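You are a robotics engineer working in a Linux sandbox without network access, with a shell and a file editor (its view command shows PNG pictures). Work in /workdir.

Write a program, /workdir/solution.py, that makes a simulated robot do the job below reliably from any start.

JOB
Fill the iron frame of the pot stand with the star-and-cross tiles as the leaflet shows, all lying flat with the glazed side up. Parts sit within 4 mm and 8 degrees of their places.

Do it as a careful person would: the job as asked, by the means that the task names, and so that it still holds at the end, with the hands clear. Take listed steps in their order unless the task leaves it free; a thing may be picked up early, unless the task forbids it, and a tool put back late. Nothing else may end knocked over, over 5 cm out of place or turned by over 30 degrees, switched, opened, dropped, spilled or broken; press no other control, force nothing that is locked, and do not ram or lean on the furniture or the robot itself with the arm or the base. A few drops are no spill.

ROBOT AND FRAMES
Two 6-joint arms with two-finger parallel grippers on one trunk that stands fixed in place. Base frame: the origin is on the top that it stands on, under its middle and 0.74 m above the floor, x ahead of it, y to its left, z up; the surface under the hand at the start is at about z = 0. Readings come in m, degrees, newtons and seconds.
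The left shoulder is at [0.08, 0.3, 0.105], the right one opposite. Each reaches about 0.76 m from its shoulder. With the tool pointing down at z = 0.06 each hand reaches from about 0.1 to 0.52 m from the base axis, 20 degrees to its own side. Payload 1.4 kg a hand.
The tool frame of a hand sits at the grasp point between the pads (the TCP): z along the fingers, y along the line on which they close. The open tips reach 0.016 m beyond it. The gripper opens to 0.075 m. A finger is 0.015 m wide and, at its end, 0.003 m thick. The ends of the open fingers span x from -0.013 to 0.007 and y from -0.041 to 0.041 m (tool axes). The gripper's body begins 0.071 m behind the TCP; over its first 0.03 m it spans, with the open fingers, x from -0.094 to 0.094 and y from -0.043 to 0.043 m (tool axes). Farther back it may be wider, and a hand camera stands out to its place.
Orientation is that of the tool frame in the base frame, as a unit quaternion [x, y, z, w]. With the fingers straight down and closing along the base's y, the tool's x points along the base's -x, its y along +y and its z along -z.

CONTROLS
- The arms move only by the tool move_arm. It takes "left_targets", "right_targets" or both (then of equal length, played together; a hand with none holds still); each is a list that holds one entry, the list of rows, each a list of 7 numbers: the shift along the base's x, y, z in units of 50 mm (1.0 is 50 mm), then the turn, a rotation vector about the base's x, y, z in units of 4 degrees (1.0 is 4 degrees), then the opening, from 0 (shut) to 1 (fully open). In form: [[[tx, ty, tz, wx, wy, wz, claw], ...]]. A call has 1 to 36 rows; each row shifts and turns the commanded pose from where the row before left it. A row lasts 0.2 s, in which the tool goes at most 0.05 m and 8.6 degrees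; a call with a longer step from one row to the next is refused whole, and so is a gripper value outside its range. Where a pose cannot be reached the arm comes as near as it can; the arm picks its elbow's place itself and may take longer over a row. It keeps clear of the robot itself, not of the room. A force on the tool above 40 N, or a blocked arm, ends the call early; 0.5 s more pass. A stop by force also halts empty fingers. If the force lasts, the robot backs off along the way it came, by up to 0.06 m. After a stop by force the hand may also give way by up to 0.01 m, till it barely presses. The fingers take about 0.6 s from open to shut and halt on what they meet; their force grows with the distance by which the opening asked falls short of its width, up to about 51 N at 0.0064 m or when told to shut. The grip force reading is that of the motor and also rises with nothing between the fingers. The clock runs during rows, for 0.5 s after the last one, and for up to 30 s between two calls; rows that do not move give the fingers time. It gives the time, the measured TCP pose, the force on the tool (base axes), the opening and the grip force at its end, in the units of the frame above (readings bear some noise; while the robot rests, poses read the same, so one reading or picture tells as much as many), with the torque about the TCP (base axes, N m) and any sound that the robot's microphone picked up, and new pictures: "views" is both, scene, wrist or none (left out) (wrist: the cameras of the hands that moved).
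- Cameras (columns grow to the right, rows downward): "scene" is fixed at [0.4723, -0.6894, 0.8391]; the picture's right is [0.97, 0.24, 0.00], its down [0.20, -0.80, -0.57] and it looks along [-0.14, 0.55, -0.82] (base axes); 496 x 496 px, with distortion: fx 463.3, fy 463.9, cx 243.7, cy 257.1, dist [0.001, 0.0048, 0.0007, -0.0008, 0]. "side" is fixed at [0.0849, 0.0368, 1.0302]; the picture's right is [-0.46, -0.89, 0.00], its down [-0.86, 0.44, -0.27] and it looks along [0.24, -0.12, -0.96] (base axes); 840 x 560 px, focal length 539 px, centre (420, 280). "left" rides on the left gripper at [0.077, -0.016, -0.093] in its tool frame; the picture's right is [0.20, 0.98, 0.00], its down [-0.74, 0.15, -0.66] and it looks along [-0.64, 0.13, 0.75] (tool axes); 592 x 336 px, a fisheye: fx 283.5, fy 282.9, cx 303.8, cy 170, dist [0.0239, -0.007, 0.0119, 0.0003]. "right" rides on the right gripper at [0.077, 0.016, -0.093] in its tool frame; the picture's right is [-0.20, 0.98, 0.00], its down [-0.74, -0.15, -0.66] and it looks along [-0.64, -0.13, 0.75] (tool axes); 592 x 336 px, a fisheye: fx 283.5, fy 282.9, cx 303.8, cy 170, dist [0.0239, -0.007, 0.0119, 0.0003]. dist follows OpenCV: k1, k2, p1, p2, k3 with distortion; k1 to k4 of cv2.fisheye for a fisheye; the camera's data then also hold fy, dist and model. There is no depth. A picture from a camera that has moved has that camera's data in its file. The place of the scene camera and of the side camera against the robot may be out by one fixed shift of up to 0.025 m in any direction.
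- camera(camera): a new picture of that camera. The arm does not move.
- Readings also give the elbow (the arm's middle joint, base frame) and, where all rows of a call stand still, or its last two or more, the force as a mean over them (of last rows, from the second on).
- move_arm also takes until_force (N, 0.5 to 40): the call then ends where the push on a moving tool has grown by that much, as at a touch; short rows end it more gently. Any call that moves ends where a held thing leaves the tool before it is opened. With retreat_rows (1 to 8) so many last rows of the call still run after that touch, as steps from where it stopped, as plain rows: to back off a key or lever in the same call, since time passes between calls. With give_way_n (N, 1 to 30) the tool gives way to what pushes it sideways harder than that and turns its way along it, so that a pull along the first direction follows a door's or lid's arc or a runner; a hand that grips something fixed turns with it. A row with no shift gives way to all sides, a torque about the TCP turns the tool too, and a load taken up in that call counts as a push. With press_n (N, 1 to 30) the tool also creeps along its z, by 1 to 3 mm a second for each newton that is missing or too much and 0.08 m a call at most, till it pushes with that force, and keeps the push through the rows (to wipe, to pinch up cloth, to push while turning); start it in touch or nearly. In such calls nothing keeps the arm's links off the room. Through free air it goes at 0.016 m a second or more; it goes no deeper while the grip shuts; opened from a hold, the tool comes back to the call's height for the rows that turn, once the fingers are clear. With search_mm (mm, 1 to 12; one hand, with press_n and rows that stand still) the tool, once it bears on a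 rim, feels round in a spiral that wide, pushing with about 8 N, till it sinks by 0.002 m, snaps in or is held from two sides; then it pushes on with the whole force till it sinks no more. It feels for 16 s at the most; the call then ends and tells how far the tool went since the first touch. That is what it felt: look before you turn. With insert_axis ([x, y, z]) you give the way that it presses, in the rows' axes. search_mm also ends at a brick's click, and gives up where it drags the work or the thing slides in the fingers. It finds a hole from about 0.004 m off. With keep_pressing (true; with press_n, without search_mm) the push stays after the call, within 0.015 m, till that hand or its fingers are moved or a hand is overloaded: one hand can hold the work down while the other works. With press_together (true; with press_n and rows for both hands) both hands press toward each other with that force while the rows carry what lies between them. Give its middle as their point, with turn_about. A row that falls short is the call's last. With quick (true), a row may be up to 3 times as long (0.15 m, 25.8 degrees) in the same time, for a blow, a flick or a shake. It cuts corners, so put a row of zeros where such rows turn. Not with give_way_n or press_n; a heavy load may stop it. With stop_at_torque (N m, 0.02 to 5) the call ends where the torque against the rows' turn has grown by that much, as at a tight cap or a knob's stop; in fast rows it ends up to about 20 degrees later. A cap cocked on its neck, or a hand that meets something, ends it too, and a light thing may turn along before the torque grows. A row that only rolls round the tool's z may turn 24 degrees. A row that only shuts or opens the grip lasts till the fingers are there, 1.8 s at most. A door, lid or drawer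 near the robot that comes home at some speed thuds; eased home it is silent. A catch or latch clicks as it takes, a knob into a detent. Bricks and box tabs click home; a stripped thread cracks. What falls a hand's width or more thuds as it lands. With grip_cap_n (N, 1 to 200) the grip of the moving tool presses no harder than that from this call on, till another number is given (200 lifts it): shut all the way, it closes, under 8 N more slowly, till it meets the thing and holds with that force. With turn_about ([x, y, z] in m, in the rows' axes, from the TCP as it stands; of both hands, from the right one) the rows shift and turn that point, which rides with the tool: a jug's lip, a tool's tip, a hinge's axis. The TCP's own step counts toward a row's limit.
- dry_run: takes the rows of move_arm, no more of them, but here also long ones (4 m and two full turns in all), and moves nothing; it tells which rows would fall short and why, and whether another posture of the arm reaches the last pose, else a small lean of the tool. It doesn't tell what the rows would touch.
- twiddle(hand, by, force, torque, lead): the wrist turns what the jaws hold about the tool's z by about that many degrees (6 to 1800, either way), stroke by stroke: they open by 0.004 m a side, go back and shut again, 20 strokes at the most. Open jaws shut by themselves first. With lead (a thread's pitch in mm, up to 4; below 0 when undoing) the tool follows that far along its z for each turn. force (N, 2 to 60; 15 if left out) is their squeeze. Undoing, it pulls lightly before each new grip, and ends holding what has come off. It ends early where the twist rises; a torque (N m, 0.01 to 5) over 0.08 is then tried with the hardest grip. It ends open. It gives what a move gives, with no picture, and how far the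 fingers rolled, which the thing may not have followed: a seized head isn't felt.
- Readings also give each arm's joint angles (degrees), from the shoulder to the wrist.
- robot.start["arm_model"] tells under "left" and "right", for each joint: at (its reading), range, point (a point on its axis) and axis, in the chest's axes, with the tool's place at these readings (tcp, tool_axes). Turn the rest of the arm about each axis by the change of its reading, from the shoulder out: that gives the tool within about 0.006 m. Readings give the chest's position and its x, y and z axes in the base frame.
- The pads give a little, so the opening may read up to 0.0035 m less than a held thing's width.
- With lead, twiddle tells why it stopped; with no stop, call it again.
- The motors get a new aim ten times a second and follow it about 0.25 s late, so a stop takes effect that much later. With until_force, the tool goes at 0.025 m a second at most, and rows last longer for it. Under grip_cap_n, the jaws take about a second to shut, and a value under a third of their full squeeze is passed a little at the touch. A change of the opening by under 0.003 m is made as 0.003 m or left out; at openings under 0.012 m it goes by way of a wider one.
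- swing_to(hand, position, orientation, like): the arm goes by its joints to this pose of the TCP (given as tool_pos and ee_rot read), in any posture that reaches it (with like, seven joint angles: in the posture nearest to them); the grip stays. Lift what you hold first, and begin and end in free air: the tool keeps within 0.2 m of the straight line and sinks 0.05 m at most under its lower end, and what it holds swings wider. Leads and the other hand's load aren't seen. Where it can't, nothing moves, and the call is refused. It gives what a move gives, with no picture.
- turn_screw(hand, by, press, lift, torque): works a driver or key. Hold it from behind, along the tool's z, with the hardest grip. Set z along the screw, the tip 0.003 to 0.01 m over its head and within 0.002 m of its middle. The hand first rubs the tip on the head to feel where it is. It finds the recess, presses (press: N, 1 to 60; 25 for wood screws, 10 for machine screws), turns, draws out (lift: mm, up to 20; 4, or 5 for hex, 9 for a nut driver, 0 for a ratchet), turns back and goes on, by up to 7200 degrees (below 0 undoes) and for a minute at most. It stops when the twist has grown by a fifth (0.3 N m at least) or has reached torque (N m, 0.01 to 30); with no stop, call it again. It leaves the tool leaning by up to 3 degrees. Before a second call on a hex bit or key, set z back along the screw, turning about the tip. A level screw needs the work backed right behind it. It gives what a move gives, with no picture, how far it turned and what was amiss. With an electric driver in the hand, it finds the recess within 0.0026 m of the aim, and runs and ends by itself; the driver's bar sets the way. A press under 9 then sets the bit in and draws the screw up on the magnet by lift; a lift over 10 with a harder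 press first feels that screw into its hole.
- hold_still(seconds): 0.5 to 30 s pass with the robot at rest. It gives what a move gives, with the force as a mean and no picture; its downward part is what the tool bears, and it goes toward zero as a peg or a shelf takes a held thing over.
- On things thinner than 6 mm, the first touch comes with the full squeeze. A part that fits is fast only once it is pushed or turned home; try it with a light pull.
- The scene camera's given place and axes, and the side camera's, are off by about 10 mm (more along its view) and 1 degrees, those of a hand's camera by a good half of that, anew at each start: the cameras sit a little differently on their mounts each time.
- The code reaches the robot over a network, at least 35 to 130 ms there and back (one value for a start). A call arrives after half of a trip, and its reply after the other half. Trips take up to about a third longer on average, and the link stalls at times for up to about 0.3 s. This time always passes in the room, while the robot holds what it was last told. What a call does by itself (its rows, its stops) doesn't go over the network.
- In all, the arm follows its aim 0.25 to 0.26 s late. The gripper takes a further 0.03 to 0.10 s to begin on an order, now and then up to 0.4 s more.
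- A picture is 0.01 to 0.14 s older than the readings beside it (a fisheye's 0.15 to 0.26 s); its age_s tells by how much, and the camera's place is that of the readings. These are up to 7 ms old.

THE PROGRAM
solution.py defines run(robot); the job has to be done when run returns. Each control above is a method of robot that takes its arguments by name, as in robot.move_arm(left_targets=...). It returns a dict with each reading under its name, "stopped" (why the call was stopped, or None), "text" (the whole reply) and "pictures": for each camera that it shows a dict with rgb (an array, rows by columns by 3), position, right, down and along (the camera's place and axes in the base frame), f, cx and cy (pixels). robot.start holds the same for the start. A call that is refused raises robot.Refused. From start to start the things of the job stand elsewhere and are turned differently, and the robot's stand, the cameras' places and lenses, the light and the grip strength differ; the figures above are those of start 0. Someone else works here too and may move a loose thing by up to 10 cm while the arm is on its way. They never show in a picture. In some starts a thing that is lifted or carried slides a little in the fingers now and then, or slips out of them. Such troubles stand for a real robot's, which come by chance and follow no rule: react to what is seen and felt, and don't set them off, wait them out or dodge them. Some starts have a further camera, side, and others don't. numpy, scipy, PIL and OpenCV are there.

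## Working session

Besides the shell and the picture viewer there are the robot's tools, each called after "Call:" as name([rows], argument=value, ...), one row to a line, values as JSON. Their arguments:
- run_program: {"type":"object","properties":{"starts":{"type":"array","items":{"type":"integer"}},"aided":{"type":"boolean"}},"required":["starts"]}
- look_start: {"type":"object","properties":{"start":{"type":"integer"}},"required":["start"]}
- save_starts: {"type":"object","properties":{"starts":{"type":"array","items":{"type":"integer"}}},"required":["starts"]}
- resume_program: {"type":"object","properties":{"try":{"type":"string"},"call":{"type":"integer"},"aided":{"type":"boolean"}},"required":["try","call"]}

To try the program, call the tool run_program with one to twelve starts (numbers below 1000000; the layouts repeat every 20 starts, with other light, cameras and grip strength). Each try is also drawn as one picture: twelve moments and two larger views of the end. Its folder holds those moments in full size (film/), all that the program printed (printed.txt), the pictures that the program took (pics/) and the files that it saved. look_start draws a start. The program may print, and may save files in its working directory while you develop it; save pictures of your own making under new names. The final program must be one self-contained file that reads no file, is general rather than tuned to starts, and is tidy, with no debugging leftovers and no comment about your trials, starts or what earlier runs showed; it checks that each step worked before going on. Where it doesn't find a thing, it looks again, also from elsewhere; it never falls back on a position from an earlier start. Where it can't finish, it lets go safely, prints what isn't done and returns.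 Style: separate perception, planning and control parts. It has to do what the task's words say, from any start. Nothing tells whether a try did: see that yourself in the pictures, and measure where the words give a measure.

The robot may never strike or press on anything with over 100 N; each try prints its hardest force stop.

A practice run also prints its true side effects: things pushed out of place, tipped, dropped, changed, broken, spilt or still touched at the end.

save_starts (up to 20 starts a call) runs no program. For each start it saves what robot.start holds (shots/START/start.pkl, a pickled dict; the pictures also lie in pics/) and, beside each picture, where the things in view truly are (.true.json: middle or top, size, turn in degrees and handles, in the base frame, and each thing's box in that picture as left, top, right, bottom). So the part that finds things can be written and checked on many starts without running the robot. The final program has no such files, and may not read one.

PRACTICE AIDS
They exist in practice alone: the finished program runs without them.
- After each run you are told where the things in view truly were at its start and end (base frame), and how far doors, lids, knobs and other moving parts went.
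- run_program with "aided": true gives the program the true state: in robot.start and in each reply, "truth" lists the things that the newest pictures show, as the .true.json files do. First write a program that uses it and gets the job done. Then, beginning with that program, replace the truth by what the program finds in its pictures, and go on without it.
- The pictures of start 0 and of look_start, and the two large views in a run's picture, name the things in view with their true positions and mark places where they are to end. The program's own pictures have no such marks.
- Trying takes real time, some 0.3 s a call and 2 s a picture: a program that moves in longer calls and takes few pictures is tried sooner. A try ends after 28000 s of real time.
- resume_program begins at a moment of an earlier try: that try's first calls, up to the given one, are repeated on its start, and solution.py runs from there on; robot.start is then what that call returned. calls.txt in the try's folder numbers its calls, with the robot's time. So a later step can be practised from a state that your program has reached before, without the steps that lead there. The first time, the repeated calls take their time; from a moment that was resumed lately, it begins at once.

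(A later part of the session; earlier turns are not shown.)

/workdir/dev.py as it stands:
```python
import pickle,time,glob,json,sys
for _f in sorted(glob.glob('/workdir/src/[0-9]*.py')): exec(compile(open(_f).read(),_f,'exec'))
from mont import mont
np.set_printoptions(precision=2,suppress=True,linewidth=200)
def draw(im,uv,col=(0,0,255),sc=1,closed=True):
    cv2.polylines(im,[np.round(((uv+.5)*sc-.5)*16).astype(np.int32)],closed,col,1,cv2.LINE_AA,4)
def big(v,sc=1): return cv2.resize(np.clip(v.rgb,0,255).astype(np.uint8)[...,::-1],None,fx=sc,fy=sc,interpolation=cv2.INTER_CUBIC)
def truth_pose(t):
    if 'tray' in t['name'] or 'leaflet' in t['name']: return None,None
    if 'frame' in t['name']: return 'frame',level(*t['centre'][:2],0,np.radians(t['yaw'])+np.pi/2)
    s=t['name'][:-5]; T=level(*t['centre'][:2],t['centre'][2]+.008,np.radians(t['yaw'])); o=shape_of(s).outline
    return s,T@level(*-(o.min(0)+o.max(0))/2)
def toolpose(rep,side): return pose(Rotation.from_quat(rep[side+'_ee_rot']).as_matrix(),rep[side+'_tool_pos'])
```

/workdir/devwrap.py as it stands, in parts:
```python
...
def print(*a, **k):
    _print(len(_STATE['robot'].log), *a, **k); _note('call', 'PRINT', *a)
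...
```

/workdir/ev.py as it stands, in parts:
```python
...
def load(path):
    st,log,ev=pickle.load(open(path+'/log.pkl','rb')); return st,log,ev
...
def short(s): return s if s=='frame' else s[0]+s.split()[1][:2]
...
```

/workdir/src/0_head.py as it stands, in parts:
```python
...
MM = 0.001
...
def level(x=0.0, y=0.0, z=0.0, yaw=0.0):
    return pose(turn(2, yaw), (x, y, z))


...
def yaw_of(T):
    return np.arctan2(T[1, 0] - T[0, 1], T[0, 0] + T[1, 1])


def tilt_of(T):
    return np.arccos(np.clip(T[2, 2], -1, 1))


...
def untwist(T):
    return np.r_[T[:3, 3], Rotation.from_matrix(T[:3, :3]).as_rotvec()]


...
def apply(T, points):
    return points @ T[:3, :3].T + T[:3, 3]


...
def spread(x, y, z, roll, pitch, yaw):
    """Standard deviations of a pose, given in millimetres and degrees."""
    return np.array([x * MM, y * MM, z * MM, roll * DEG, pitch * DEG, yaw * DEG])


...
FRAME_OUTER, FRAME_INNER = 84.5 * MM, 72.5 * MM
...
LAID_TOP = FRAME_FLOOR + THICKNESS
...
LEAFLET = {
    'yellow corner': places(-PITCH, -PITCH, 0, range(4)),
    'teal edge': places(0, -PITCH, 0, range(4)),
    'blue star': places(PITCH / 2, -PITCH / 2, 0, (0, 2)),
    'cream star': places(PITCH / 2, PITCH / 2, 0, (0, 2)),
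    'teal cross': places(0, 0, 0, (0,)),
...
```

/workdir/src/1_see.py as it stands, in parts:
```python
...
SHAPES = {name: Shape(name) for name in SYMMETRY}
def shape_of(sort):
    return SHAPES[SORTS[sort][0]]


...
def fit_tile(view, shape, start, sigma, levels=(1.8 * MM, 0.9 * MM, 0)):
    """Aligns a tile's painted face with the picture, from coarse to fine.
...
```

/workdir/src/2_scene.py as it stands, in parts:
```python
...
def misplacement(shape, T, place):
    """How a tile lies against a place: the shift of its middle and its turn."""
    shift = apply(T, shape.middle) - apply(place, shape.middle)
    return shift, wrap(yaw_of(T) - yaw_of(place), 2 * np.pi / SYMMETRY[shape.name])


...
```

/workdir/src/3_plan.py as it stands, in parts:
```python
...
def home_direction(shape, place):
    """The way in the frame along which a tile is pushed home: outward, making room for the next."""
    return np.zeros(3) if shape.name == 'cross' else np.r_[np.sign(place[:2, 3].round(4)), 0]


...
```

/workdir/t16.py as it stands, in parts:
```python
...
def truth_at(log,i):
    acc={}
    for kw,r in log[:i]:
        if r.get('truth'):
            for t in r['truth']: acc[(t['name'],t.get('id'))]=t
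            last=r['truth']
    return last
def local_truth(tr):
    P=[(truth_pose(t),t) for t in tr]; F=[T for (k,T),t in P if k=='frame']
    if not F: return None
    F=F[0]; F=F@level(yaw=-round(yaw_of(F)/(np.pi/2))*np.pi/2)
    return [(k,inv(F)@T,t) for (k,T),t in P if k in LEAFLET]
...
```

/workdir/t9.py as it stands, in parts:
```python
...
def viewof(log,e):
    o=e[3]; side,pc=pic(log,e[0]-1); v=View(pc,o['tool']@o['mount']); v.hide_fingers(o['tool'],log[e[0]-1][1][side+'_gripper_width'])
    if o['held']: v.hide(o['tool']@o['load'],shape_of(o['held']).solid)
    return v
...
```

View /workdir/v/a.png

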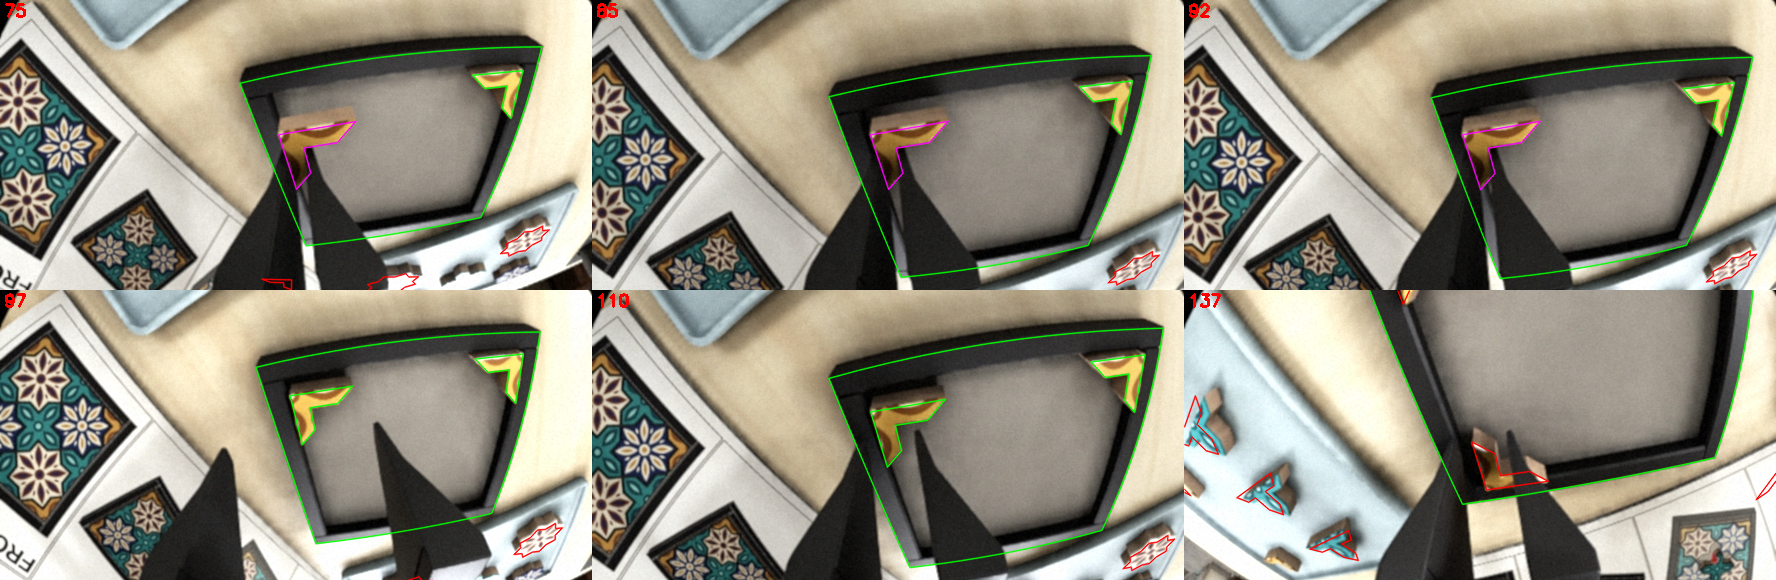

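```bash
cd /workdir && cat > t19.py <<'E'
from t16 import *
for p in sorted(sum((glob.glob('runs/%s*'%a) for a in sys.argv[1:]),[])):
    st,log,ev=load(p); print(p); prev=None; pend=None
    for e in ev:
        if e[2]!='obs': continue
        o=e[3]
        if o['caller']=='lay': pend=e
        elif pend is not None:
            a=pend[3]; s=a['held']; sh=shape_of(s); L=inv(a['frame'])@a['tool']@a['load']
            pl=min(LEAFLET[s],key=lambda q:norm(q[:2,3]-L[:2,3])); m0=misplacement(sh,L,pl)
            Rt=(inv(a['frame'])@a['tool'])[:3,:3]; ty=Rt[:2,1]/norm(Rt[:2,1]); tx=np.array([-ty[1],ty[0]])*np.sign(Rt[:2,0]@[-ty[1],ty[0]])
            lt=local_truth(truth_at(log,e[0])); c=min([(misplacement(sh,A,pl),t) for k,A,t in lt if k==s],key=lambda c:norm(c[0][0])) if lt else None
            est=[misplacement(sh,inv(o['frame'])@T,pl) for k,T,q,fl,sn in o['tiles'] if q is not None and norm(q-pl)<1e-6 and k==s]
            h=home_direction(sh,pl)[:2]
            f=lambda m:'%4.1f %4.1f %4.1f y%4.1f'%(m[0][:2]@tx*1e3,m[0][:2]@ty*1e3,m[0][2]*1e3,m[1]*57.3)
            r=log[pend[0]-1][1]
            print(' %4d %s[%2d,%2d] home(%2d,%2d) lean%3.0f tilt%3.0f held %s | est %s | true %s'%(e[0],short(s),*np.sign(pl[:2,3].round(3)),round(h@tx),round(h@ty),np.degrees(np.arcsin(Rt[2,0])),tilt_of(L)*57.3,f(m0),f(est[0]) if est else '-',f(c[0])+' t%d'%c[1]['tilt'] if c else ''))
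            pend=None
E
python t19.py 009
```

```text
runs/009_start0
   58 yco[-1,-1] home( 1,-1) lean -2 tilt  0 held  1.4 -0.7  5.6 y 0.3 | est -1.1 -0.0  0.0 y 1.0 | true -3.6  0.1  0.0 y 2.0 t0
   97 yco[ 1,-1] home( 1,-1) lean  1 tilt  0 held -1.7 -0.9  8.2 y 0.1 | est -5.7  1.3  0.0 y-1.4 | true -7.3  0.7  0.0 y-2.0 t0
  309 yco[ 1, 1] home(-1,-1) lean-17 tilt 16 held -10.4  6.3  7.2 y12.6 | est -1.9  1.0 -0.3 y 6.8 | true -0.7  0.6  0.0 y 1.0 t0
  350 yco[-1, 1] home( 1, 1) lean -0 tilt  0 held -0.8 -1.1  4.2 y-0.3 | est -1.6 -2.1  0.0 y-0.6 | true -3.2 -2.5  0.0 y-1.0 t0
runs/009_start10
   52 yco[-1,-1] home( 1,-1) lean -1 tilt  1 held  0.9 -0.8  8.0 y 0.5 | est -1.9  2.3  0.0 y-0.9 | true -2.4  3.3  0.0 y-2.0 t0
  121 yco[-1, 1] home( 1, 1) lean  1 tilt  1 held  0.1  0.4  1.5 y 0.1 | est -0.4  0.6  0.0 y 0.8 | true -2.0  1.7  0.0 y 0.0 t0
  159 yco[-1,-1] home( 1,-1) lean -2 tilt  0 held  2.0  0.6  2.5 y 0.4 | est  1.2  1.4  0.0 y 0.5 | true  0.5  2.6  0.0 y 1.0 t0
  198 yco[ 1, 1] home( 1, 1) lean  9 tilt  1 held  0.2  1.0  7.3 y-0.1 | est -1.1 -1.9  2.0 y-2.5 | true -2.4 -2.1  0.0 y-3.0 t0
  253 yco[ 1, 1] home( 1, 1) lean  1 tilt  0 held -0.5  0.9  1.0 y-0.4 | est -0.9  0.8  0.0 y 0.2 | true -2.7  0.5  0.0 y 0.0 t0
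  290 yco[ 1,-1] home( 1,-1) lean -9 tilt  1 held  1.3 -0.8  3.4 y 0.2 | est -0.5 -0.2  0.0 y 0.4 | true -1.1  0.3  0.0 y 1.0 t0
  328 ted[ 0,-1] home( 1, 0) lean -1 tilt  1 held  2.7 -0.8  2.5 y 0.0 | est  2.0 -0.7  0.0 y-0.2 | true  1.2 -0.4  0.0 y-1.0 t0
  370 ted[ 0, 1] home( 1, 0) lean -1 tilt  0 held  0.7  0.9  2.3 y-0.4 | est -0.3  1.6  0.0 y-0.5 | true -2.4  1.9  0.0 y-1.0 t0
  404 ted[-1, 0] home( 1, 0) lean -1 tilt  1 held  2.8 -0.7  2.3 y-0.1 | est  1.8 -0.7  0.0 y 0.1 | true  1.2 -0.5  0.0 y 0.0 t0
  452 ted[ 1, 0] home( 0, 1) lean  3 tilt  1 held  0.7  1.0  4.6 y 0.3 | est  1.0  1.1  0.0 y 0.2 | true -0.3  0.0  0.0 y 0.0 t0
  531 bst[ 1,-1] home(-1, 1) lean 18 tilt  0 held -1.1  0.4 11.1 y 0.1 | est -1.2  0.3  0.0 y 0.2 | true -1.8  0.0  0.0 y 0.0 t0
  571 bst[-1, 1] home(-1,-1) lean 16 tilt  0 held -1.6 -1.2 11.9 y-0.2 | est  6.2 -0.1  0.0 y 0.2 | true  7.0 -1.3  0.0 y 0.0 t0
  610 ted[-1, 0] home( 0,-1) lean  0 tilt  0 held  0.1 -1.2  0.8 y 0.1 | est  0.3 -1.0 -0.0 y-0.1 | true  0.5 -1.0  0.0 y 0.0 t0
  674 bst[-1, 1] home( 1,-1) lean -0 tilt  0 held -0.5  0.1  8.1 y-0.4 | est -0.7  0.2  0.0 y-0.5 | true -1.4 -0.0  0.0 y-1.0 t0
 1048 yco[-1,-1] home( 1, 1) lean  0 tilt  1 held  2.0  0.5  3.0 y 0.2 | est  0.7  0.5  0.0 y 0.3 | true -0.8  0.9  0.0 y 0.0 t0
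runs/009_start11
   59 yco[ 1,-1] home( 1,-1) lean -0 tilt  1 held  1.1 -0.6  3.6 y 0.9 | est  0.5 -0.9  0.0 y 0.1 | true -0.4  0.0  0.0 y-1.0 t0
   93 yco[-1, 1] home( 1, 1) lean  2 tilt  1 held  1.6 -1.0  4.6 y-0.3 | est  1.6 -1.8  0.0 y 0.4 | true  0.2 -1.5  0.0 y 0.0 t0
  136 yco[-1,-1] home( 1,-1) lean-10 tilt  0 held  1.8 -0.9  3.7 y-0.2 | est  0.9 -0.1  0.0 y 0.0 | true -0.6  0.9  0.0 y 0.0 t0
  183 yco[ 1, 1] home( 1, 1) lean 10 tilt  1 held  0.3  0.9  5.1 y 0.0 | est -0.2  0.2  0.0 y 0.4 | true -0.9  0.3  0.0 y 1.0 t0
  225 ted[ 0,-1] home( 1, 0) lean  1 tilt  1 held  2.0 -1.4  3.0 y-0.0 | est  1.5 -2.0  0.0 y-0.0 | true  0.3 -2.3  0.0 y 0.0 t0
  258 ted[-1, 0] home( 1, 0) lean -1 tilt  1 held  2.7 -1.0  3.1 y-0.4 | est  1.3 -1.3  0.0 y 0.6 | true  0.1 -0.4  0.0 y 1.0 t0
  293 ted[ 1, 0] home( 0,-1) lean  1 tilt  0 held -1.3 -1.3  4.4 y 0.4 | est -1.4 -0.7 -0.0 y-0.2 | true -1.2 -0.2  0.0 y-1.0 t0
  332 ted[ 0, 1] home( 0, 1) lean  2 tilt  0 held -0.8  0.4  3.7 y-0.2 | est -1.4 -0.3  0.0 y 1.2 | true -1.5 -1.1  0.0 y 1.0 t0
  396 bst[ 1,-1] home(-1,-1) lean  2 tilt  0 held -0.7 -1.5  9.3 y-0.2 | est -1.0  2.4  0.0 y-1.2 | true  0.4  2.5  0.0 y-2.0 t0
  454 bst[-1, 1] home( 1, 0) lean-23 tilt  0 held -0.3  0.2 10.2 y-0.2 | est -1.0 -0.4  0.1 y-0.2 | true -1.1 -1.3  0.0 y-1.0 t0
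  534 ted[-1, 0] home( 0,-1) lean -1 tilt  0 held -1.2 -1.2  0.8 y-0.2 | est -1.4 -0.8 -0.0 y-0.2 | true -0.2 -0.1  0.0 y-1.0 t0
runs/009_start4
   66 yco[-1,-1] home( 1,-1) lean -0 tilt  1 held  2.9 -0.4  4.4 y 0.3 | est  2.2 -0.6  0.0 y-0.0 | true  0.0 -1.7  0.0 y 0.0 t0
  105 yco[-1, 1] home( 1, 1) lean  0 tilt  2 held  3.1 -1.1  2.1 y-0.6 | est  2.1 -1.5  0.0 y-0.2 | true  1.1 -2.1  0.0 y 0.0 t0
  144 yco[ 1,-1] home( 1,-1) lean  1 tilt  1 held -0.7 -0.8  5.4 y 0.4 | est -1.6  0.3  0.0 y-0.1 | true -3.2 -0.2  0.0 y 0.0 t0
  179 yco[ 1, 1] home( 1, 1) lean  0 tilt  1 held -1.7  0.7  4.6 y-0.3 | est -2.4 -0.1  0.0 y-0.4 | true -3.3  0.2  0.0 y 0.0 t0
  209 ted[ 0,-1] home( 1, 0) lean  1 tilt  0 held  0.1  0.7  2.8 y 0.1 | est -0.5  0.9  0.0 y 0.8 | true -1.5  0.1  0.0 y 1.0 t0
  245 ted[-1, 0] home( 1, 0) lean -1 tilt  0 held  2.7 -0.9  2.2 y 0.1 | est  1.8 -1.1  0.0 y-0.0 | true -0.2 -1.6  0.0 y 0.0 t0
  287 ted[ 1, 0] home( 0, 1) lean  1 tilt  1 held  1.0  1.2  6.1 y-0.2 | est  0.2  1.1  0.0 y-0.2 | true  0.3  1.6  0.0 y 0.0 t0
  321 ted[ 0, 1] home( 1, 0) lean  7 tilt  1 held  2.3  1.8  6.0 y 0.1 | est  0.5  1.9  0.0 y 0.3 | true -0.8  2.3  0.0 y 1.0 t0
  381 bst[ 1,-1] home(-1,-1) lean-23 tilt  0 held -1.3  1.1 12.9 y 0.5 | est  0.1  0.8 -0.0 y 0.8 | true  0.3  0.3  0.0 y 1.0 t0
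  441 bst[-1, 1] home(-1,-1) lean 18 tilt  1 held -1.1 -1.1 11.6 y 0.0 | est -0.7  1.2  0.0 y-0.6 | true  0.1  1.3  0.0 y-1.0 t0
  524 cst[-1,-1] home(-1,-1) lean  1 tilt  0 held -0.4 -0.8  9.4 y 0.1 | est -0.9 -1.0  0.0 y 0.1 | true -0.2  0.0  0.0 y 1.0 t0
  610 cst[ 1, 1] home( 1, 1) lean  1 tilt  0 held  1.0  1.4  7.9 y-0.2 | est  0.6  0.4  0.0 y 0.0 | true  0.8 -0.3  0.0 y 1.0 t0
  737 tcr[ 0, 0] home( 0, 0) lean 18 tilt  0 held -1.2 -0.8 10.2 y 1.6 | est -1.1 -0.1 -0.0 y 1.5 | true -1.2  0.8  0.0 y 2.0 t0
runs/009_start8
   69 yco[-1,-1] home( 1,-1) lean -1 tilt  1 held  2.2  1.3  0.6 y-0.1 | est  2.0  2.1  0.0 y 0.1 | true  2.0  2.2  0.0 y 0.0 t0
  105 yco[-1, 1] home( 1,-1) lean -3 tilt  1 held  1.6 -0.2  1.6 y-0.0 | est  0.2 -0.4  0.0 y-0.5 | true -1.3 -0.6  0.0 y-1.0 t0
  143 yco[ 1, 1] home( 1, 1) lean  0 tilt  1 held -0.5  0.7  4.7 y-0.5 | est -3.1  0.0  0.0 y-0.2 | true -4.6 -0.8  0.0 y 0.0 t0
  187 yco[ 1, 1] home( 1, 1) lean -1 tilt  1 held  0.8  0.7  1.3 y-0.4 | est  0.2  0.7  0.0 y 0.2 | true -1.7  0.0  0.0 y 0.0 t0
  225 yco[ 1,-1] home( 1,-1) lean -8 tilt  0 held  0.2 -0.7  2.7 y 0.1 | est -0.1 -0.7  0.0 y 0.1 | true -0.4 -0.5  0.0 y 0.0 t0
  272 yco[-1,-1] home( 1,-1) lean-24 tilt  0 held  1.3 -1.0  5.6 y 0.2 | est  1.3 -1.0  0.0 y-0.1 | true -0.1 -1.4  0.0 y 0.0 t0
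  309 ted[ 0,-1] home( 1, 0) lean  1 tilt  0 held  0.8 -0.3  0.9 y-0.2 | est  0.2 -0.6  0.0 y-0.1 | true -0.3 -0.1  0.0 y 0.0 t0
  348 ted[ 0, 1] home( 1, 0) lean  1 tilt  0 held  1.6  1.2  1.5 y-0.0 | est  0.9  1.5  0.0 y 0.2 | true -0.8  1.9  0.0 y 0.0 t0
  389 ted[-1, 0] home( 1, 0) lean  1 tilt  0 held  2.3  0.3  3.2 y-0.3 | est  1.8  0.2  0.0 y-0.1 | true  1.7  0.5  0.0 y 0.0 t0
  433 ted[ 1, 0] home( 0,-1) lean -8 tilt  0 held -1.2 -1.2  4.0 y 0.0 | est -1.5 -1.2  0.0 y 0.1 | true -1.0  0.0  0.0 y 0.0 t0
  501 bst[ 1,-1] home( 0,-1) lean  2 tilt  0 held -1.1 -0.1 10.1 y 0.2 | est  0.3  1.3  0.0 y 0.4 | true  2.2  1.5  0.0 y 0.0 t0
  564 bst[-1, 1] home( 1,-1) lean-14 tilt  1 held -0.1 -0.0 10.8 y 0.3 | est -2.0  0.5  0.1 y 0.7 | true -2.4  0.3  0.0 y 1.0 t0
  616 cst[ 1, 1] home(-1,-1) lean  1 tilt  0 held -1.1 -1.8 10.7 y 0.2 | est -1.0 -0.7  0.0 y 0.5 | true -0.7 -0.8  0.0 y 1.0 t0
  694 cst[-1,-1] home(-1,-1) lean  2 tilt  0 held -1.0 -1.2  8.9 y-0.0 | est -1.1  1.9  0.0 y-0.9 | true -0.8  1.7  0.0 y-1.0 t0
runs/009_start9
   57 yco[ 1,-1] home( 1,-1) lean  0 tilt  1 held  2.2 -0.6  5.4 y 0.2 | est -0.2 -0.2  0.0 y-0.3 | true -1.4 -0.6  0.0 y 0.0 t0
  103 yco[ 1, 1] home( 1, 1) lean  0 tilt  0 held  0.0  0.5  5.5 y-0.0 | est -1.5 -0.2  0.0 y-0.0 | true -2.4 -0.4  0.0 y 0.0 t0
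  145 yco[-1,-1] home( 1,-1) lean-10 tilt  1 held  2.9  1.7  1.9 y 0.6 | est  2.1  2.5  0.0 y 0.3 | true  0.5  1.3  0.0 y 1.0 t0
  186 yco[-1, 1] home( 1,-1) lean -3 tilt  1 held  3.0 -0.7  1.3 y 0.3 | est  1.8 -1.0  0.0 y 0.0 | true -0.5 -1.6  0.0 y 0.0 t0
  226 yco[-1,-1] home( 1,-1) lean-24 tilt  2 held -0.5 -0.9  4.4 y-0.3 | est -0.6  0.8  0.0 y 0.7 | true -2.7  0.2  0.0 y 3.0 t0
  269 ted[ 0,-1] home( 1, 0) lean  0 tilt  0 held  1.8 -0.5  1.9 y-0.4 | est  0.2 -0.3  0.0 y-0.3 | true -1.1  0.0  0.0 y 0.0 t0
  304 ted[ 0, 1] home( 1, 0) lean -0 tilt  0 held  2.6 -0.8  1.6 y-0.2 | est  1.6 -0.8  0.0 y-0.1 | true -0.1 -2.0  0.0 y 0.0 t0
  343 ted[-1, 0] home( 1, 0) lean -8 tilt  1 held  3.0 -0.0  4.5 y-0.4 | est  1.0  0.1  0.0 y-0.0 | true -0.1 -0.1  0.0 y 1.0 t0
  381 ted[ 1, 0] home( 0,-1) lean  2 tilt  1 held -2.1 -1.2  4.6 y 0.4 | est -0.9 -0.3 -0.0 y 0.6 | true -0.1  0.1  0.0 y 1.0 t0
  426 bst[ 1,-1] home( 1,-1) lean  2 tilt  0 held -1.0 -1.1  9.0 y 0.1 | est -1.7  2.4  0.0 y 0.6 | true -1.4  3.2  0.0 y 1.0 t0
  552 yco[-1,-1] home( 1,-1) lean -4 tilt  1 held  1.4 -0.3  1.4 y 0.0 | est  0.4 -0.3  0.0 y-0.9 | true -1.4 -1.4  0.0 y-1.0 t0
```

```bash
cd /workdir && python ev.py 009_start8 690 720 | cut -c1-230; python ev.py 009_start0 290 370 | cut -c1-170 | grep -v "  see r"; python ev.py 009_start8 pic 694,696,699,702 2 1
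```

```text
694   see r [ 399.7 -285.2   63.9] err [-3.7 -2.   3.7] frame0.93/0.4 cst0.95/1.0 yco0.91/1.0 ted0.85/0.9 ted0.92/0.7 bst0.95/0.9 yco0.78/1.0 
694 1003s == correct 
696   see r [ 472.  -149.1   64.7] err [-3.4 -2.2  3.8] frame0.86/0.8 cst0.95/0.9 ted0.89/1.0 ted0.87/1.0 bst0.96/1.0 bst0.95/0.9 yco0.91/1.0 yco0.93/1.0 ted0.92/0.5 
696 1007s == PRINT Setback: the yellow corner tile is not where it was.
696 1007s == regroup 
697 1009s == search  
699   search r [ 440.3 -149.4  128.3] err [-2.9 -2.   3.9] frame0.93/0.5 
701   search r [ 440.3 -148.3  126.2] err [-2.8 -1.9  3.9] frame0.94/0.5 
703   search r [ 395.6 -165.9  125. ] err [-0.9 -2.1  3.7] frame0.95/0.6 
705   search r [ 463.2 -229.9  124.5] err [-1.3 -2.   3.8] frame0.89/0.5 
707   search r [ 368.5 -186.7  127. ] err [ 0.9 -2.   3.5] frame0.89/0.8 
709   search r [363.8 -24.4 123.4] err [-1.5 -2.4  3.9] tcr0.93/1.0 
711   search r [274.  -64.3 126.8] err [ 0.8 -2.5  3.8] frame0.81/1.0 
713   search r [ 284.2 -245.2  127.7] err [ 2.  -2.4  3.6] frame0.61/0.6 
715   search r [ 359.8 -376.7  123.2] err [ 1.4 -1.6  3.1] frame0.79/0.6 
715 1150s == park 
718   search l [335.   -5.1 126.3] err [-4.6 -0.2  2.4]  
720   search l [338.9  -3.1 126.7] err [-4.6 -0.2  2.4]  
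297   see_frame r [ 485.6 -132.9   44.4] err [-1.8 -0.5  2.4] frame0.75/0.5 load [-22.9  -5.3  16.8] w8.4
304   lay r [ 491.1 -129.9   38.6] err [-1.2 -0.5  2.5] frame0.72/0.4 yco*0.79/0.4 load [-34.6   4.9  15.4] w8.4
304 466s == let_go 
309 472s == correct 
311 480s == pick  right yellow corner lean0 cost0.0
326   pick r [ 330.7 -513.5   62.6] err [2.  0.2 1.6] ted0.97/1.0 yco*0.91/0.5 load [18.6  4.8  9.8] w8.4
326 502s == lay 
328   see_frame r [378.9 -85.   66.4] err [ 2.6 -0.5  1.7] frame0.89/0.7 yco0.84/1.0 yco*0.92/0.5 load [18.8  4.9  9.4] w8.4
331   see_frame r [381.2 -80.7  49.7] err [ 2.6 -0.9  2.1] frame0.83/0.7 yco0.88/1.0 yco*0.93/0.5 load [18.7  4.8  9.5] w8.4
333   see_frame r [382.4 -82.4  49.5] err [ 1.4 -0.9  2.3] frame0.83/0.7 yco0.88/1.0 yco*0.93/0.5 load [18.9  4.9  9.3] w8.4
339   see_frame r [385.  -82.2  45.5] err [ 1.3 -1.   2.3] frame0.83/0.7 yco0.91/1.0 yco*0.92/0.5 load [18.9  4.9  9.2] w8.4
345   lay r [380.1 -77.8  36.3] err [ 1.  -1.   2.4] frame0.81/0.6 yco0.92/1.0 yco*0.93/0.5 load [19.1  4.9  9. ] w8.4
345 529s == let_go 
350 535s == plan_relay    right yellow corner lean0 costinf
352   plan_relay r [ 295.  -483.6  126.2] err [ 0.9 -0.2  1.5] ted0.97/0.9 
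355   plan_relay r [ 215.7 -437.5  127. ] err [1.9 0.2 2. ] ted0.96/1.0 ted0.96/1.0 
358   plan_relay r [275.5 -61.6 124.3] err [ 1.8 -1.5  1.6] yco0.97/0.6 cst0.96/0.4 
361   plan_relay r [ 181.4 -130.8  125.2] err [ 1.8 -1.5  1.6]  
364   plan_relay r [ 360.5 -375.5  125.7] err [ 4.2 -0.6  2.3] ted0.93/1.0 
365 577s == PRINT Cannot go on: there is no way to move the yellow corner tile.
365 577s == withdraw 
365 577s == park 
366 580s == PRINT Not done: 1 of 4 yellow corner tiles.
366 580s == PRINT Not done: 4 of 4 teal edge tiles.
366 580s == PRINT Not done: 2 of 2 blue star tiles.
366 580s == PRINT Not done: 2 of 2 cream star tiles.
366 580s == PRINT Not done: 1 of 1 teal cross tiles.
```

View /workdir/v/a.png

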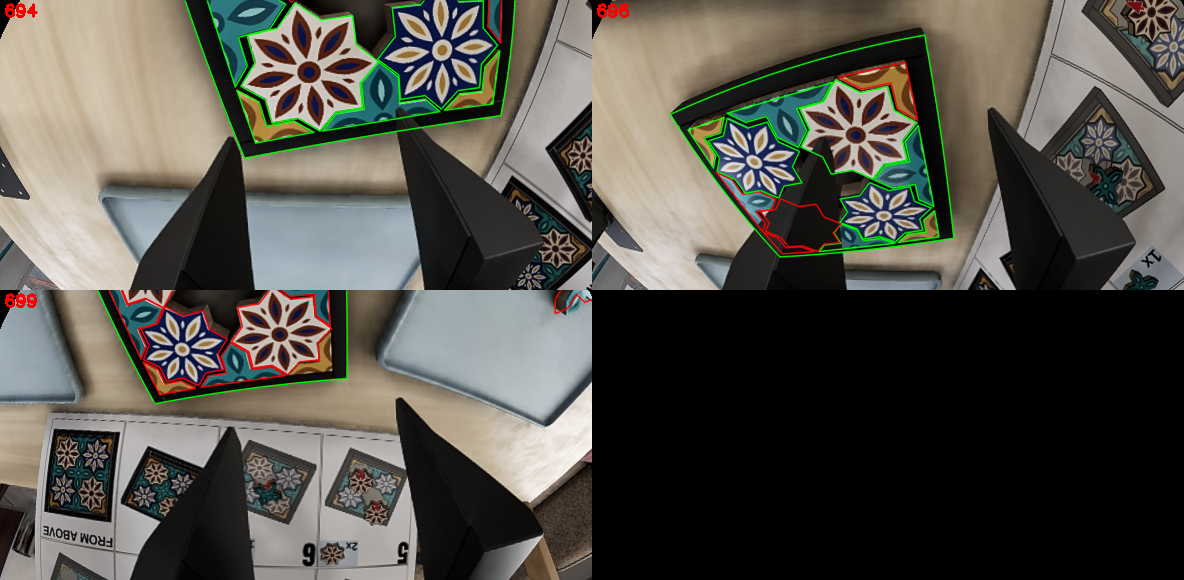

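```bash
cd /workdir && python t16.py 009_start8 694 696; python - <<'E'
from t9 import *
st,log,ev=load('runs/009_start0')
e=[e for e in ev if e[2]=='obs' and e[0]==364][0]
for s,T,pl,fl,sn in e[3]['tiles']: print(s,(T[:3,3]*1e3).round(),round(yaw_of(T)*57.3),round(tilt_of(T)*57.3),pl is not None,fl)
print([ (e[0],[s[0] for s in e[3]['seen']]) for e in ev if e[2]=='obs' and e[0]<25])
E
```

```text
694 yco[-1,1] -0.5 -0.9 -0.7(-0.6 -1.2 -1) | yco[1,1] 1.3 2.6 -0.1(0.6 0.2 0) | yco[1,-1] 0.8 -0.3 -0.1(0.2 -0.6 0) | yco[-1,-1] -1.2 -0.7 -0.3(-1.8 -0.9 0) | ted[0,-1] 0.6 -0.8 0.3(0.8 -1.0 0) | ted[0,1] -0.5 1.9 -0.4(-0.1 -0.3 0) | ted[-1,0] -1.3 -1.6 -0.2(-1.2 -1.7 0) | ted[1,0] 1.2 1.2 -0.3(1.0 0.8 0) | bst[1,-1] -1.0 0.8 1.3(-1.4 0.2 1) | bst[-1,1] 0.9 -2.3 0.9(0.3 -2.4 1) | cst[1,1] 0.4 3.1 0.7(0.8 0.7 1) | cst[-1,-1] 1.9 -1.1 -0.9(1.7 -0.7 -1)
696 yco[-1,1] -0.7 -0.5 -0.7(-0.6 -1.2 -1) | yco[1,1] 1.3 2.6 -0.1(0.6 0.2 0) | yco[1,-1] 0.9 -0.2 -0.4(0.2 -0.6 0) | yco[-1,-1] -1.2 -0.7 -0.3(-1.8 -0.9 0) | ted[0,-1] 0.7 -0.9 0.4(0.8 -1.0 0) | ted[0,1] -0.0 0.9 -0.4(-0.1 -0.3 0) | ted[-1,0] -1.3 -1.6 -0.2(-1.2 -1.7 0) | ted[1,0] 1.1 1.9 -0.0(1.0 0.8 0) | bst[1,-1] -1.0 1.1 1.5(-1.4 0.2 1) | bst[-1,1] 0.6 -1.8 0.9(0.3 -2.4 1) | cst[1,1] 0.3 1.8 0.7(0.8 0.7 1) | cst[-1,-1] 1.9 -1.1 -0.9(1.7 -0.7 -1)
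teal cross [373. 116.  22.] 6 0 False True
cream star [459. 189.  22.] 0 0 False True
cream star [282.  50.  22.] 14 0 False True
blue star [280. 185.  22.] 37 0 False True
blue star [464.  48.  22.] 7 0 False True
yellow corner [563. -36.  22.] -28 0 False True
teal edge [ 314. -400.   22.] -88 0 False True
teal edge [ 382. -403.   22.] -93 0 False True
teal edge [ 459. -398.   22.] -86 0 False True
teal edge [ 243. -400.   22.] -95 0 False True
yellow corner [ 327. -206.   23.] -13 0 True True
yellow corner [ 502. -103.   23.] 166 0 True True
yellow corner [365. -67.  23.] -106 0 True True
[(4, ['teal cross', 'cream star', 'cream star']), (6, ['teal cross', 'cream star', 'cream star']), (8, ['cream star', 'blue star']), (10, ['frame', 'teal cross', 'cream star', 'blue star', 'yellow corner']), (15, ['teal edge', 'teal edge', 'teal edge', 'yellow corner', 'yellow corner', 'yellow corner']), (17, ['frame', 'teal edge', 'teal edge']), (19, ['frame', 'teal edge', 'teal edge']), (21, ['teal edge', 'teal edge', 'teal edge', 'yellow corner']), (23, ['yellow corner', 'yellow corner'])]
```

```bash
cd /workdir && python ev.py 009_start4 612 660 1 | cut -c1-130; python ev.py 009_start10 440 463 1 | cut -c1-130;  python - <<'E'
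from t9 import *
st,log,ev=load('runs/009_start8')
e=[e for e in ev if e[2]=='obs' and e[0]==696][0]; v=viewof(log,e); F=e[3]['frame']
pl=LEAFLET['yellow corner'][2]
for dx,dy in ((1.3,2.6),(0,0),(1,1),(.6,.2),(-1,-1),(0,2),(2,0)):
  for lv in ((1.8*MM,.9*MM,0),(.9*MM,0)):
    for sg in (spread(4,4,6,4,4,5),spread(2,2,1,1,1,3)):
        f=fit_tile(v,SHAPES['corner'],F@level(dx*MM,dy*MM)@pl,sg,lv); L=inv(F)@f.T; m=misplacement(SHAPES['corner'],L,pl)
        print('%.2f'%f.quality,(m[0]*1e3).round(1),'t%.0f'%(tilt_of(L)*57),end=' | ')
  print()
E
```

```text
612   see r [323.7 137.2  57.3] err [-8.1 -0.5  3.4] tcr0.95/1.0 
616    settle False [ 0.6  1.5  2.   0.6  0.  -0.1]
617   see r [307.  149.1  40.9] err [-8.4 -0.5  3.9] tcr0.95/1.0 
619    settle True [-0.9  0.1  1.2  0.6  0.1  0.2]
622    settle False [-0.9 -0.4 -3.3  0.5  1.2  0.2]
623   see r [311.3 151.4  32.9] err [-9.7 -0.4  4.1] tcr0.94/1.0 
626    settle False [0.9 0.2 2.5 0.7 1.  0.1]
627   see r [310.1 151.3  28. ] err [-10.1  -0.4   4.3] tcr0.95/1.0 
630    settle False [ 0.7  0.1  2.   0.7  1.  -0. ]
631   see r [310.  151.8  28.7] err [-10.2  -0.4   4.4] tcr0.94/1.0 
634    settle False [ 0.  -0.8 -1.9  0.5  1.1  0.1]
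635   see r [310.6 152.7  32.8] err [-10.1  -0.4   4.4] tcr0.94/1.0 
635 975s == PRINT Setback: the fingers do not get to the teal cross tile.
635 975s == regroup 
636 976s == pick  right teal cross lean16 cost0.8
639   see r [311.2 152.3  55.3] err [-10.   -0.6   4.3] tcr0.95/1.0 
643    settle False [-0.9 -1.9 -5.1 -0.4  0.2  0.1]
644   see r [311.3 151.2  48.5] err [-10.1  -0.4   4.4] tcr0.95/1.0 
647    settle False [ 1.2  2.1 -0.1  0.7 -0.8 -0.3]
648   see r [309.  147.4  43.8] err [-9.7 -0.4  4.5] tcr0.95/1.0 
651    settle True [-0.  -0.2 -0.  -0.1  0.4  0.3]
654    settle False [0.5 0.1 0.4 0.2 1.7 0. ]
655   see r [313.  149.1  30.5] err [-9.7 -0.3  4.5] tcr0.94/1.0 
658   pick r [312.5 146.4  56.5] err [-9.7 -0.3  4.5] tcr*0.93/0.9 load [19.  -0.6 15. ] w19.4
658 1000s == lay 
440    settle True [ 0.  -0.3 -0.8  0.5  0.3 -0.4]
441   see_frame r [ 481.8 -149.6   46.8] err [ 2.1 -0.7  0.4] frame0.91/0.5 ted0.96/0.8 ted0.98/0.6 ted0.96/1.0 yco0.96/1.0 yco0.9
443    settle True [-0.1 -0.7  0.8 -0.1 -0.2  0.4]
446    settle False [ 1.6  0.3 -0.8 -0.1 -0.3 -0.2]
447   lay r [ 485.6 -149.    37. ] err [ 2.3 -0.7  0.5] frame0.89/0.5 ted0.97/0.8 ted0.98/0.7 ted0.93/1.0 yco0.97/1.0 ted*0.95/0.8
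447 647s == let_go 
452   see r [ 484.7 -149.7   58.7] err [ 0.9 -0.7  0.5] frame0.93/0.6 ted0.97/1.0 yco0.91/1.0 ted0.98/0.6 ted0.96/1.0 yco0.95/0.9 
452 654s == pick  right blue star lean16 cost0.7
454   see r [248.8 164.8  59.2] err [-3.2 -1.3  1. ] bst0.97/1.0 tcr0.96/0.6 
456    settle True [-0.  -0.1  0.7 -0.5 -0.1 -0.3]
457   see r [252.5 172.3  42.5] err [-3.3 -1.4  0.9] bst0.97/1.0 tcr0.96/0.7 
462    settle False [-0.3  0.3 -3.7 -0.3 -0.3 -0.3]
462 669s == PRINT Setback: the fingers do not get down beside the blue star tile.
462 669s == regroup 
463 670s == pick  right blue star lean16 cost1.3
0.66 [1.1 1.9 1.4] t0 | 0.67 [1.1 1.7 0.8] t0 | 0.66 [1.1 1.9 1.4] t0 | 0.67 [1.1 1.7 0.9] t0 | 
0.66 [1.1 1.9 1.4] t0 | 0.66 [1.1 1.6 0.7] t0 | 0.66 [1.1 1.9 1.3] t0 | 0.66 [1.1 1.6 0.7] t0 | 
0.66 [1.1 1.9 1.3] t0 | 0.66 [1.1 1.7 0.7] t0 | 0.66 [1.1 1.9 1.3] t0 | 0.67 [1.1 1.7 0.8] t0 | 
0.66 [1.1 1.9 1.3] t0 | 0.67 [1.1 1.7 0.7] t0 | 0.66 [1.1 1.9 1.3] t0 | 0.67 [1.1 1.7 0.7] t0 | 
0.37 [ -3.   -4.7 -13.8] t8 | 0.55 [1.  1.7 1.1] t1 | 0.37 [ -3.   -4.8 -13.9] t9 | 0.36 [0.2 1.8 2.2] t2 | 
0.66 [1.1 2.  1.4] t0 | 0.66 [1.1 1.7 0.8] t0 | 0.66 [1.1 1.9 1.4] t0 | 0.66 [1.1 1.7 0.8] t0 | 
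0.66 [1.1 1.9 1.3] t0 | 0.67 [1.1 1.7 0.7] t0 | 0.66 [1.1 1.9 1.3] t0 | 0.67 [1.1 1.7 0.7] t0 | 
```

```bash
cd /workdir && cat > t20.py <<'E'
from t16 import *
rows=[]
for p in sorted(glob.glob('runs/00[789]*')):
    st,log,ev=load(p)
    for e in ev:
        if e[2]!='obs': continue
        o=e[3]; fr=[s for s in o['seen'] if s[0]=='frame']
        if not fr or not log[e[0]-1][1].get('truth'): continue
        lt=local_truth(log[e[0]-1][1]['truth'])
        if not lt: continue
        F=fr[0][1]
        # camera before fusing is unknown, but close to the one after
        eye=(inv(o['frame'])@o['tool']@o['mount'])[:3,3]; fw=-(inv(o['frame'])@o['tool'])[:2,0]; fw/=norm(fw); lf=np.array([-fw[1],fw[0]])
        for s,T,q,sn,held in o['seen']:
            if s=='frame' or held or sn<.8 or q<.85: continue
            L=inv(F)@T; sh=shape_of(s); m=apply(L,sh.middle)
            c=[apply(A,sh.middle) for k,A,t in lt if k==s and t['tilt']==0]
            if not c: continue
            c=min(c,key=lambda c:norm(c-m))
            if norm(c-m)>.008 or abs(c[2]-LAID_TOP)>.0006 or np.abs(c[:2]).max()>.08: continue
            d=m-c; ray=m-eye; onp=eye+ray*(LAID_TOP-eye[2])/ray[2]-c
            rows.append((p,e[0],['corner','edge','star','cross'].index(sh.name),np.abs(eye[:2]).max(),eye[2],fr[0][3],(c-eye)[:2]@fw,d[:2]@fw,d[:2]@lf,d[2],onp[:2]@fw,onp[:2]@lf,untwist(inv(o['frame'])@F)[3:5]@lf))
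pickle.dump(rows,open('v/rows.pkl','wb'))
A=np.array([r[2:] for r in rows]); A[:,[1,2,4,5,6,7,8,9]]*=1e3
for name,k in (('cam outside',A[:,1]>FRAME_OUTER*1e3),('cam inside',A[:,1]<=FRAME_OUTER*1e3)):
  for t in range(4):
    for lo,hi in ((-50,30),(30,70),(70,110),(110,250)):
        m=k&(A[:,0]==t)&(A[:,4]>=lo)&(A[:,4]<hi)
        if m.sum()>8: print(name,t,(lo,hi),m.sum(),'raw fw,lf,z',A[m,5:8].mean(0),'sd',A[m,5:8].std(0),'on plane',A[m,8:10].mean(0),'sd',A[m,8:10].std(0))
E
python t20.py
```

```text
cam outside 0 (-50, 30) 95 raw fw,lf,z [-0.19 -1.11 -0.56] sd [0.61 0.8  0.84] on plane [-0.3 -0.7] sd [0.53 0.58]
cam outside 0 (30, 70) 781 raw fw,lf,z [-0.28 -0.96 -1.05] sd [0.87 1.28 1.24] on plane [-0.81 -0.42] sd [0.6  0.68]
cam outside 0 (70, 110) 799 raw fw,lf,z [-0.59 -0.68 -0.97] sd [1.07 1.58 1.31] on plane [-1.24 -0.3 ] sd [0.65 0.82]
cam outside 0 (110, 250) 271 raw fw,lf,z [ 0.47  0.06 -0.31] sd [2.61 1.34 1.68] on plane [0.13 0.03] sd [1.2  0.85]
cam outside 1 (-50, 30) 41 raw fw,lf,z [-0.2  -0.48 -0.25] sd [0.36 0.55 0.63] on plane [-0.21 -0.44] sd [0.39 0.47]
cam outside 1 (30, 70) 183 raw fw,lf,z [-0.73 -0.27 -0.12] sd [0.66 0.79 0.43] on plane [-0.78 -0.25] sd [0.66 0.73]
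cam outside 1 (70, 110) 235 raw fw,lf,z [ 0.09 -0.11 -0.52] sd [1.29 1.25 0.81] on plane [-0.32  0.14] sd [0.97 0.68]
cam outside 1 (110, 250) 592 raw fw,lf,z [-0.12  0.2  -0.5 ] sd [0.88 0.94 0.63] on plane [-0.68  0.16] sd [0.85 0.6 ]
cam outside 2 (30, 70) 80 raw fw,lf,z [-1.01  0.64  2.22] sd [0.65 1.07 0.99] on plane [ 0.02 -0.92] sd [0.4  0.53]
cam outside 2 (70, 110) 124 raw fw,lf,z [-1.78  0.99  1.88] sd [1.03 1.17 1.26] on plane [-0.44 -0.27] sd [0.73 0.83]
cam outside 2 (110, 250) 125 raw fw,lf,z [-2.49  0.41  1.84] sd [1.69 1.07 1.4 ] on plane [-0.1   0.37] sd [1.09 0.81]
cam outside 3 (110, 250) 14 raw fw,lf,z [-0.62 -0.2   0.03] sd [0.47 0.33 0.4 ] on plane [-0.54 -0.1 ] sd [0.38 0.35]
cam inside 0 (-50, 30) 60 raw fw,lf,z [-0.26  0.04  0.47] sd [0.51 0.84 1.31] on plane [-0.3  -0.31] sd [0.44 0.56]
cam inside 0 (30, 70) 77 raw fw,lf,z [0.18 0.4  0.31] sd [0.95 1.11 1.53] on plane [ 0.31 -0.13] sd [0.61 0.52]
cam inside 0 (70, 110) 94 raw fw,lf,z [ 0.89 -0.24 -0.68] sd [1.08 1.55 1.38] on plane [ 0.33 -0.22] sd [0.42 0.62]
cam inside 0 (110, 250) 337 raw fw,lf,z [ 1.62  0.55 -1.08] sd [1.61 1.46 1.44] on plane [ 0.48 -0.13] sd [0.49 0.58]
cam inside 1 (-50, 30) 98 raw fw,lf,z [-0.2  -0.28 -0.01] sd [0.64 0.73 0.65] on plane [-0.19 -0.35] sd [0.6  0.55]
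cam inside 1 (30, 70) 378 raw fw,lf,z [ 0.48  0.49 -0.46] sd [0.58 0.88 0.59] on plane [0.25 0.18] sd [0.47 0.52]
cam inside 1 (70, 110) 85 raw fw,lf,z [ 0.55  0.08 -0.21] sd [0.74 0.88 0.78] on plane [ 0.38 -0.03] sd [0.58 0.59]
cam inside 1 (110, 250) 187 raw fw,lf,z [ 0.81 -0.42  0.  ] sd [0.41 0.43 0.34] on plane [ 0.82 -0.41] sd [0.23 0.41]
cam inside 2 (-50, 30) 41 raw fw,lf,z [-0.17 -0.19  1.15] sd [0.71 0.51 0.53] on plane [-0.09 -0.48] sd [0.72 0.51]
cam inside 2 (30, 70) 123 raw fw,lf,z [-0.44 -0.01  1.2 ] sd [0.65 0.84 0.67] on plane [0.08 0.08] sd [0.64 0.58]
cam inside 2 (70, 110) 40 raw fw,lf,z [-1.17 -0.11  1.76] sd [0.79 0.85 0.66] on plane [0.19 0.63] sd [0.57 0.74]
cam inside 2 (110, 250) 10 raw fw,lf,z [-1.47  0.39  1.94] sd [0.31 0.06 0.32] on plane [0.41 0.11] sd [0.13 0.06]
```

```bash
cd /workdir && python - <<'E'
from t9 import *
st,log,ev=load('runs/009_start0')
ims=[]
for p,i in (('009_start0',110),('009_start8',696),('008_start3',200)):
    st,log,ev=load('runs/'+p)
    e=[e for e in ev if e[2]=='obs' and e[0]==i][0]; v=viewof(log,e)
    g=(np.clip(v.rgb/255,0,1)**.45*255).astype(np.uint8)[...,::-1]
    x0={'009_start0':220,'009_start8':60,'008_start3':220}[p]
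    ims.append(cv2.resize(g[10:150,x0:x0+370],None,fx=4,fy=4,interpolation=cv2.INTER_CUBIC))
cv2.imwrite('v/a.png',np.vstack(ims))
E
```

```text
(no output)
```

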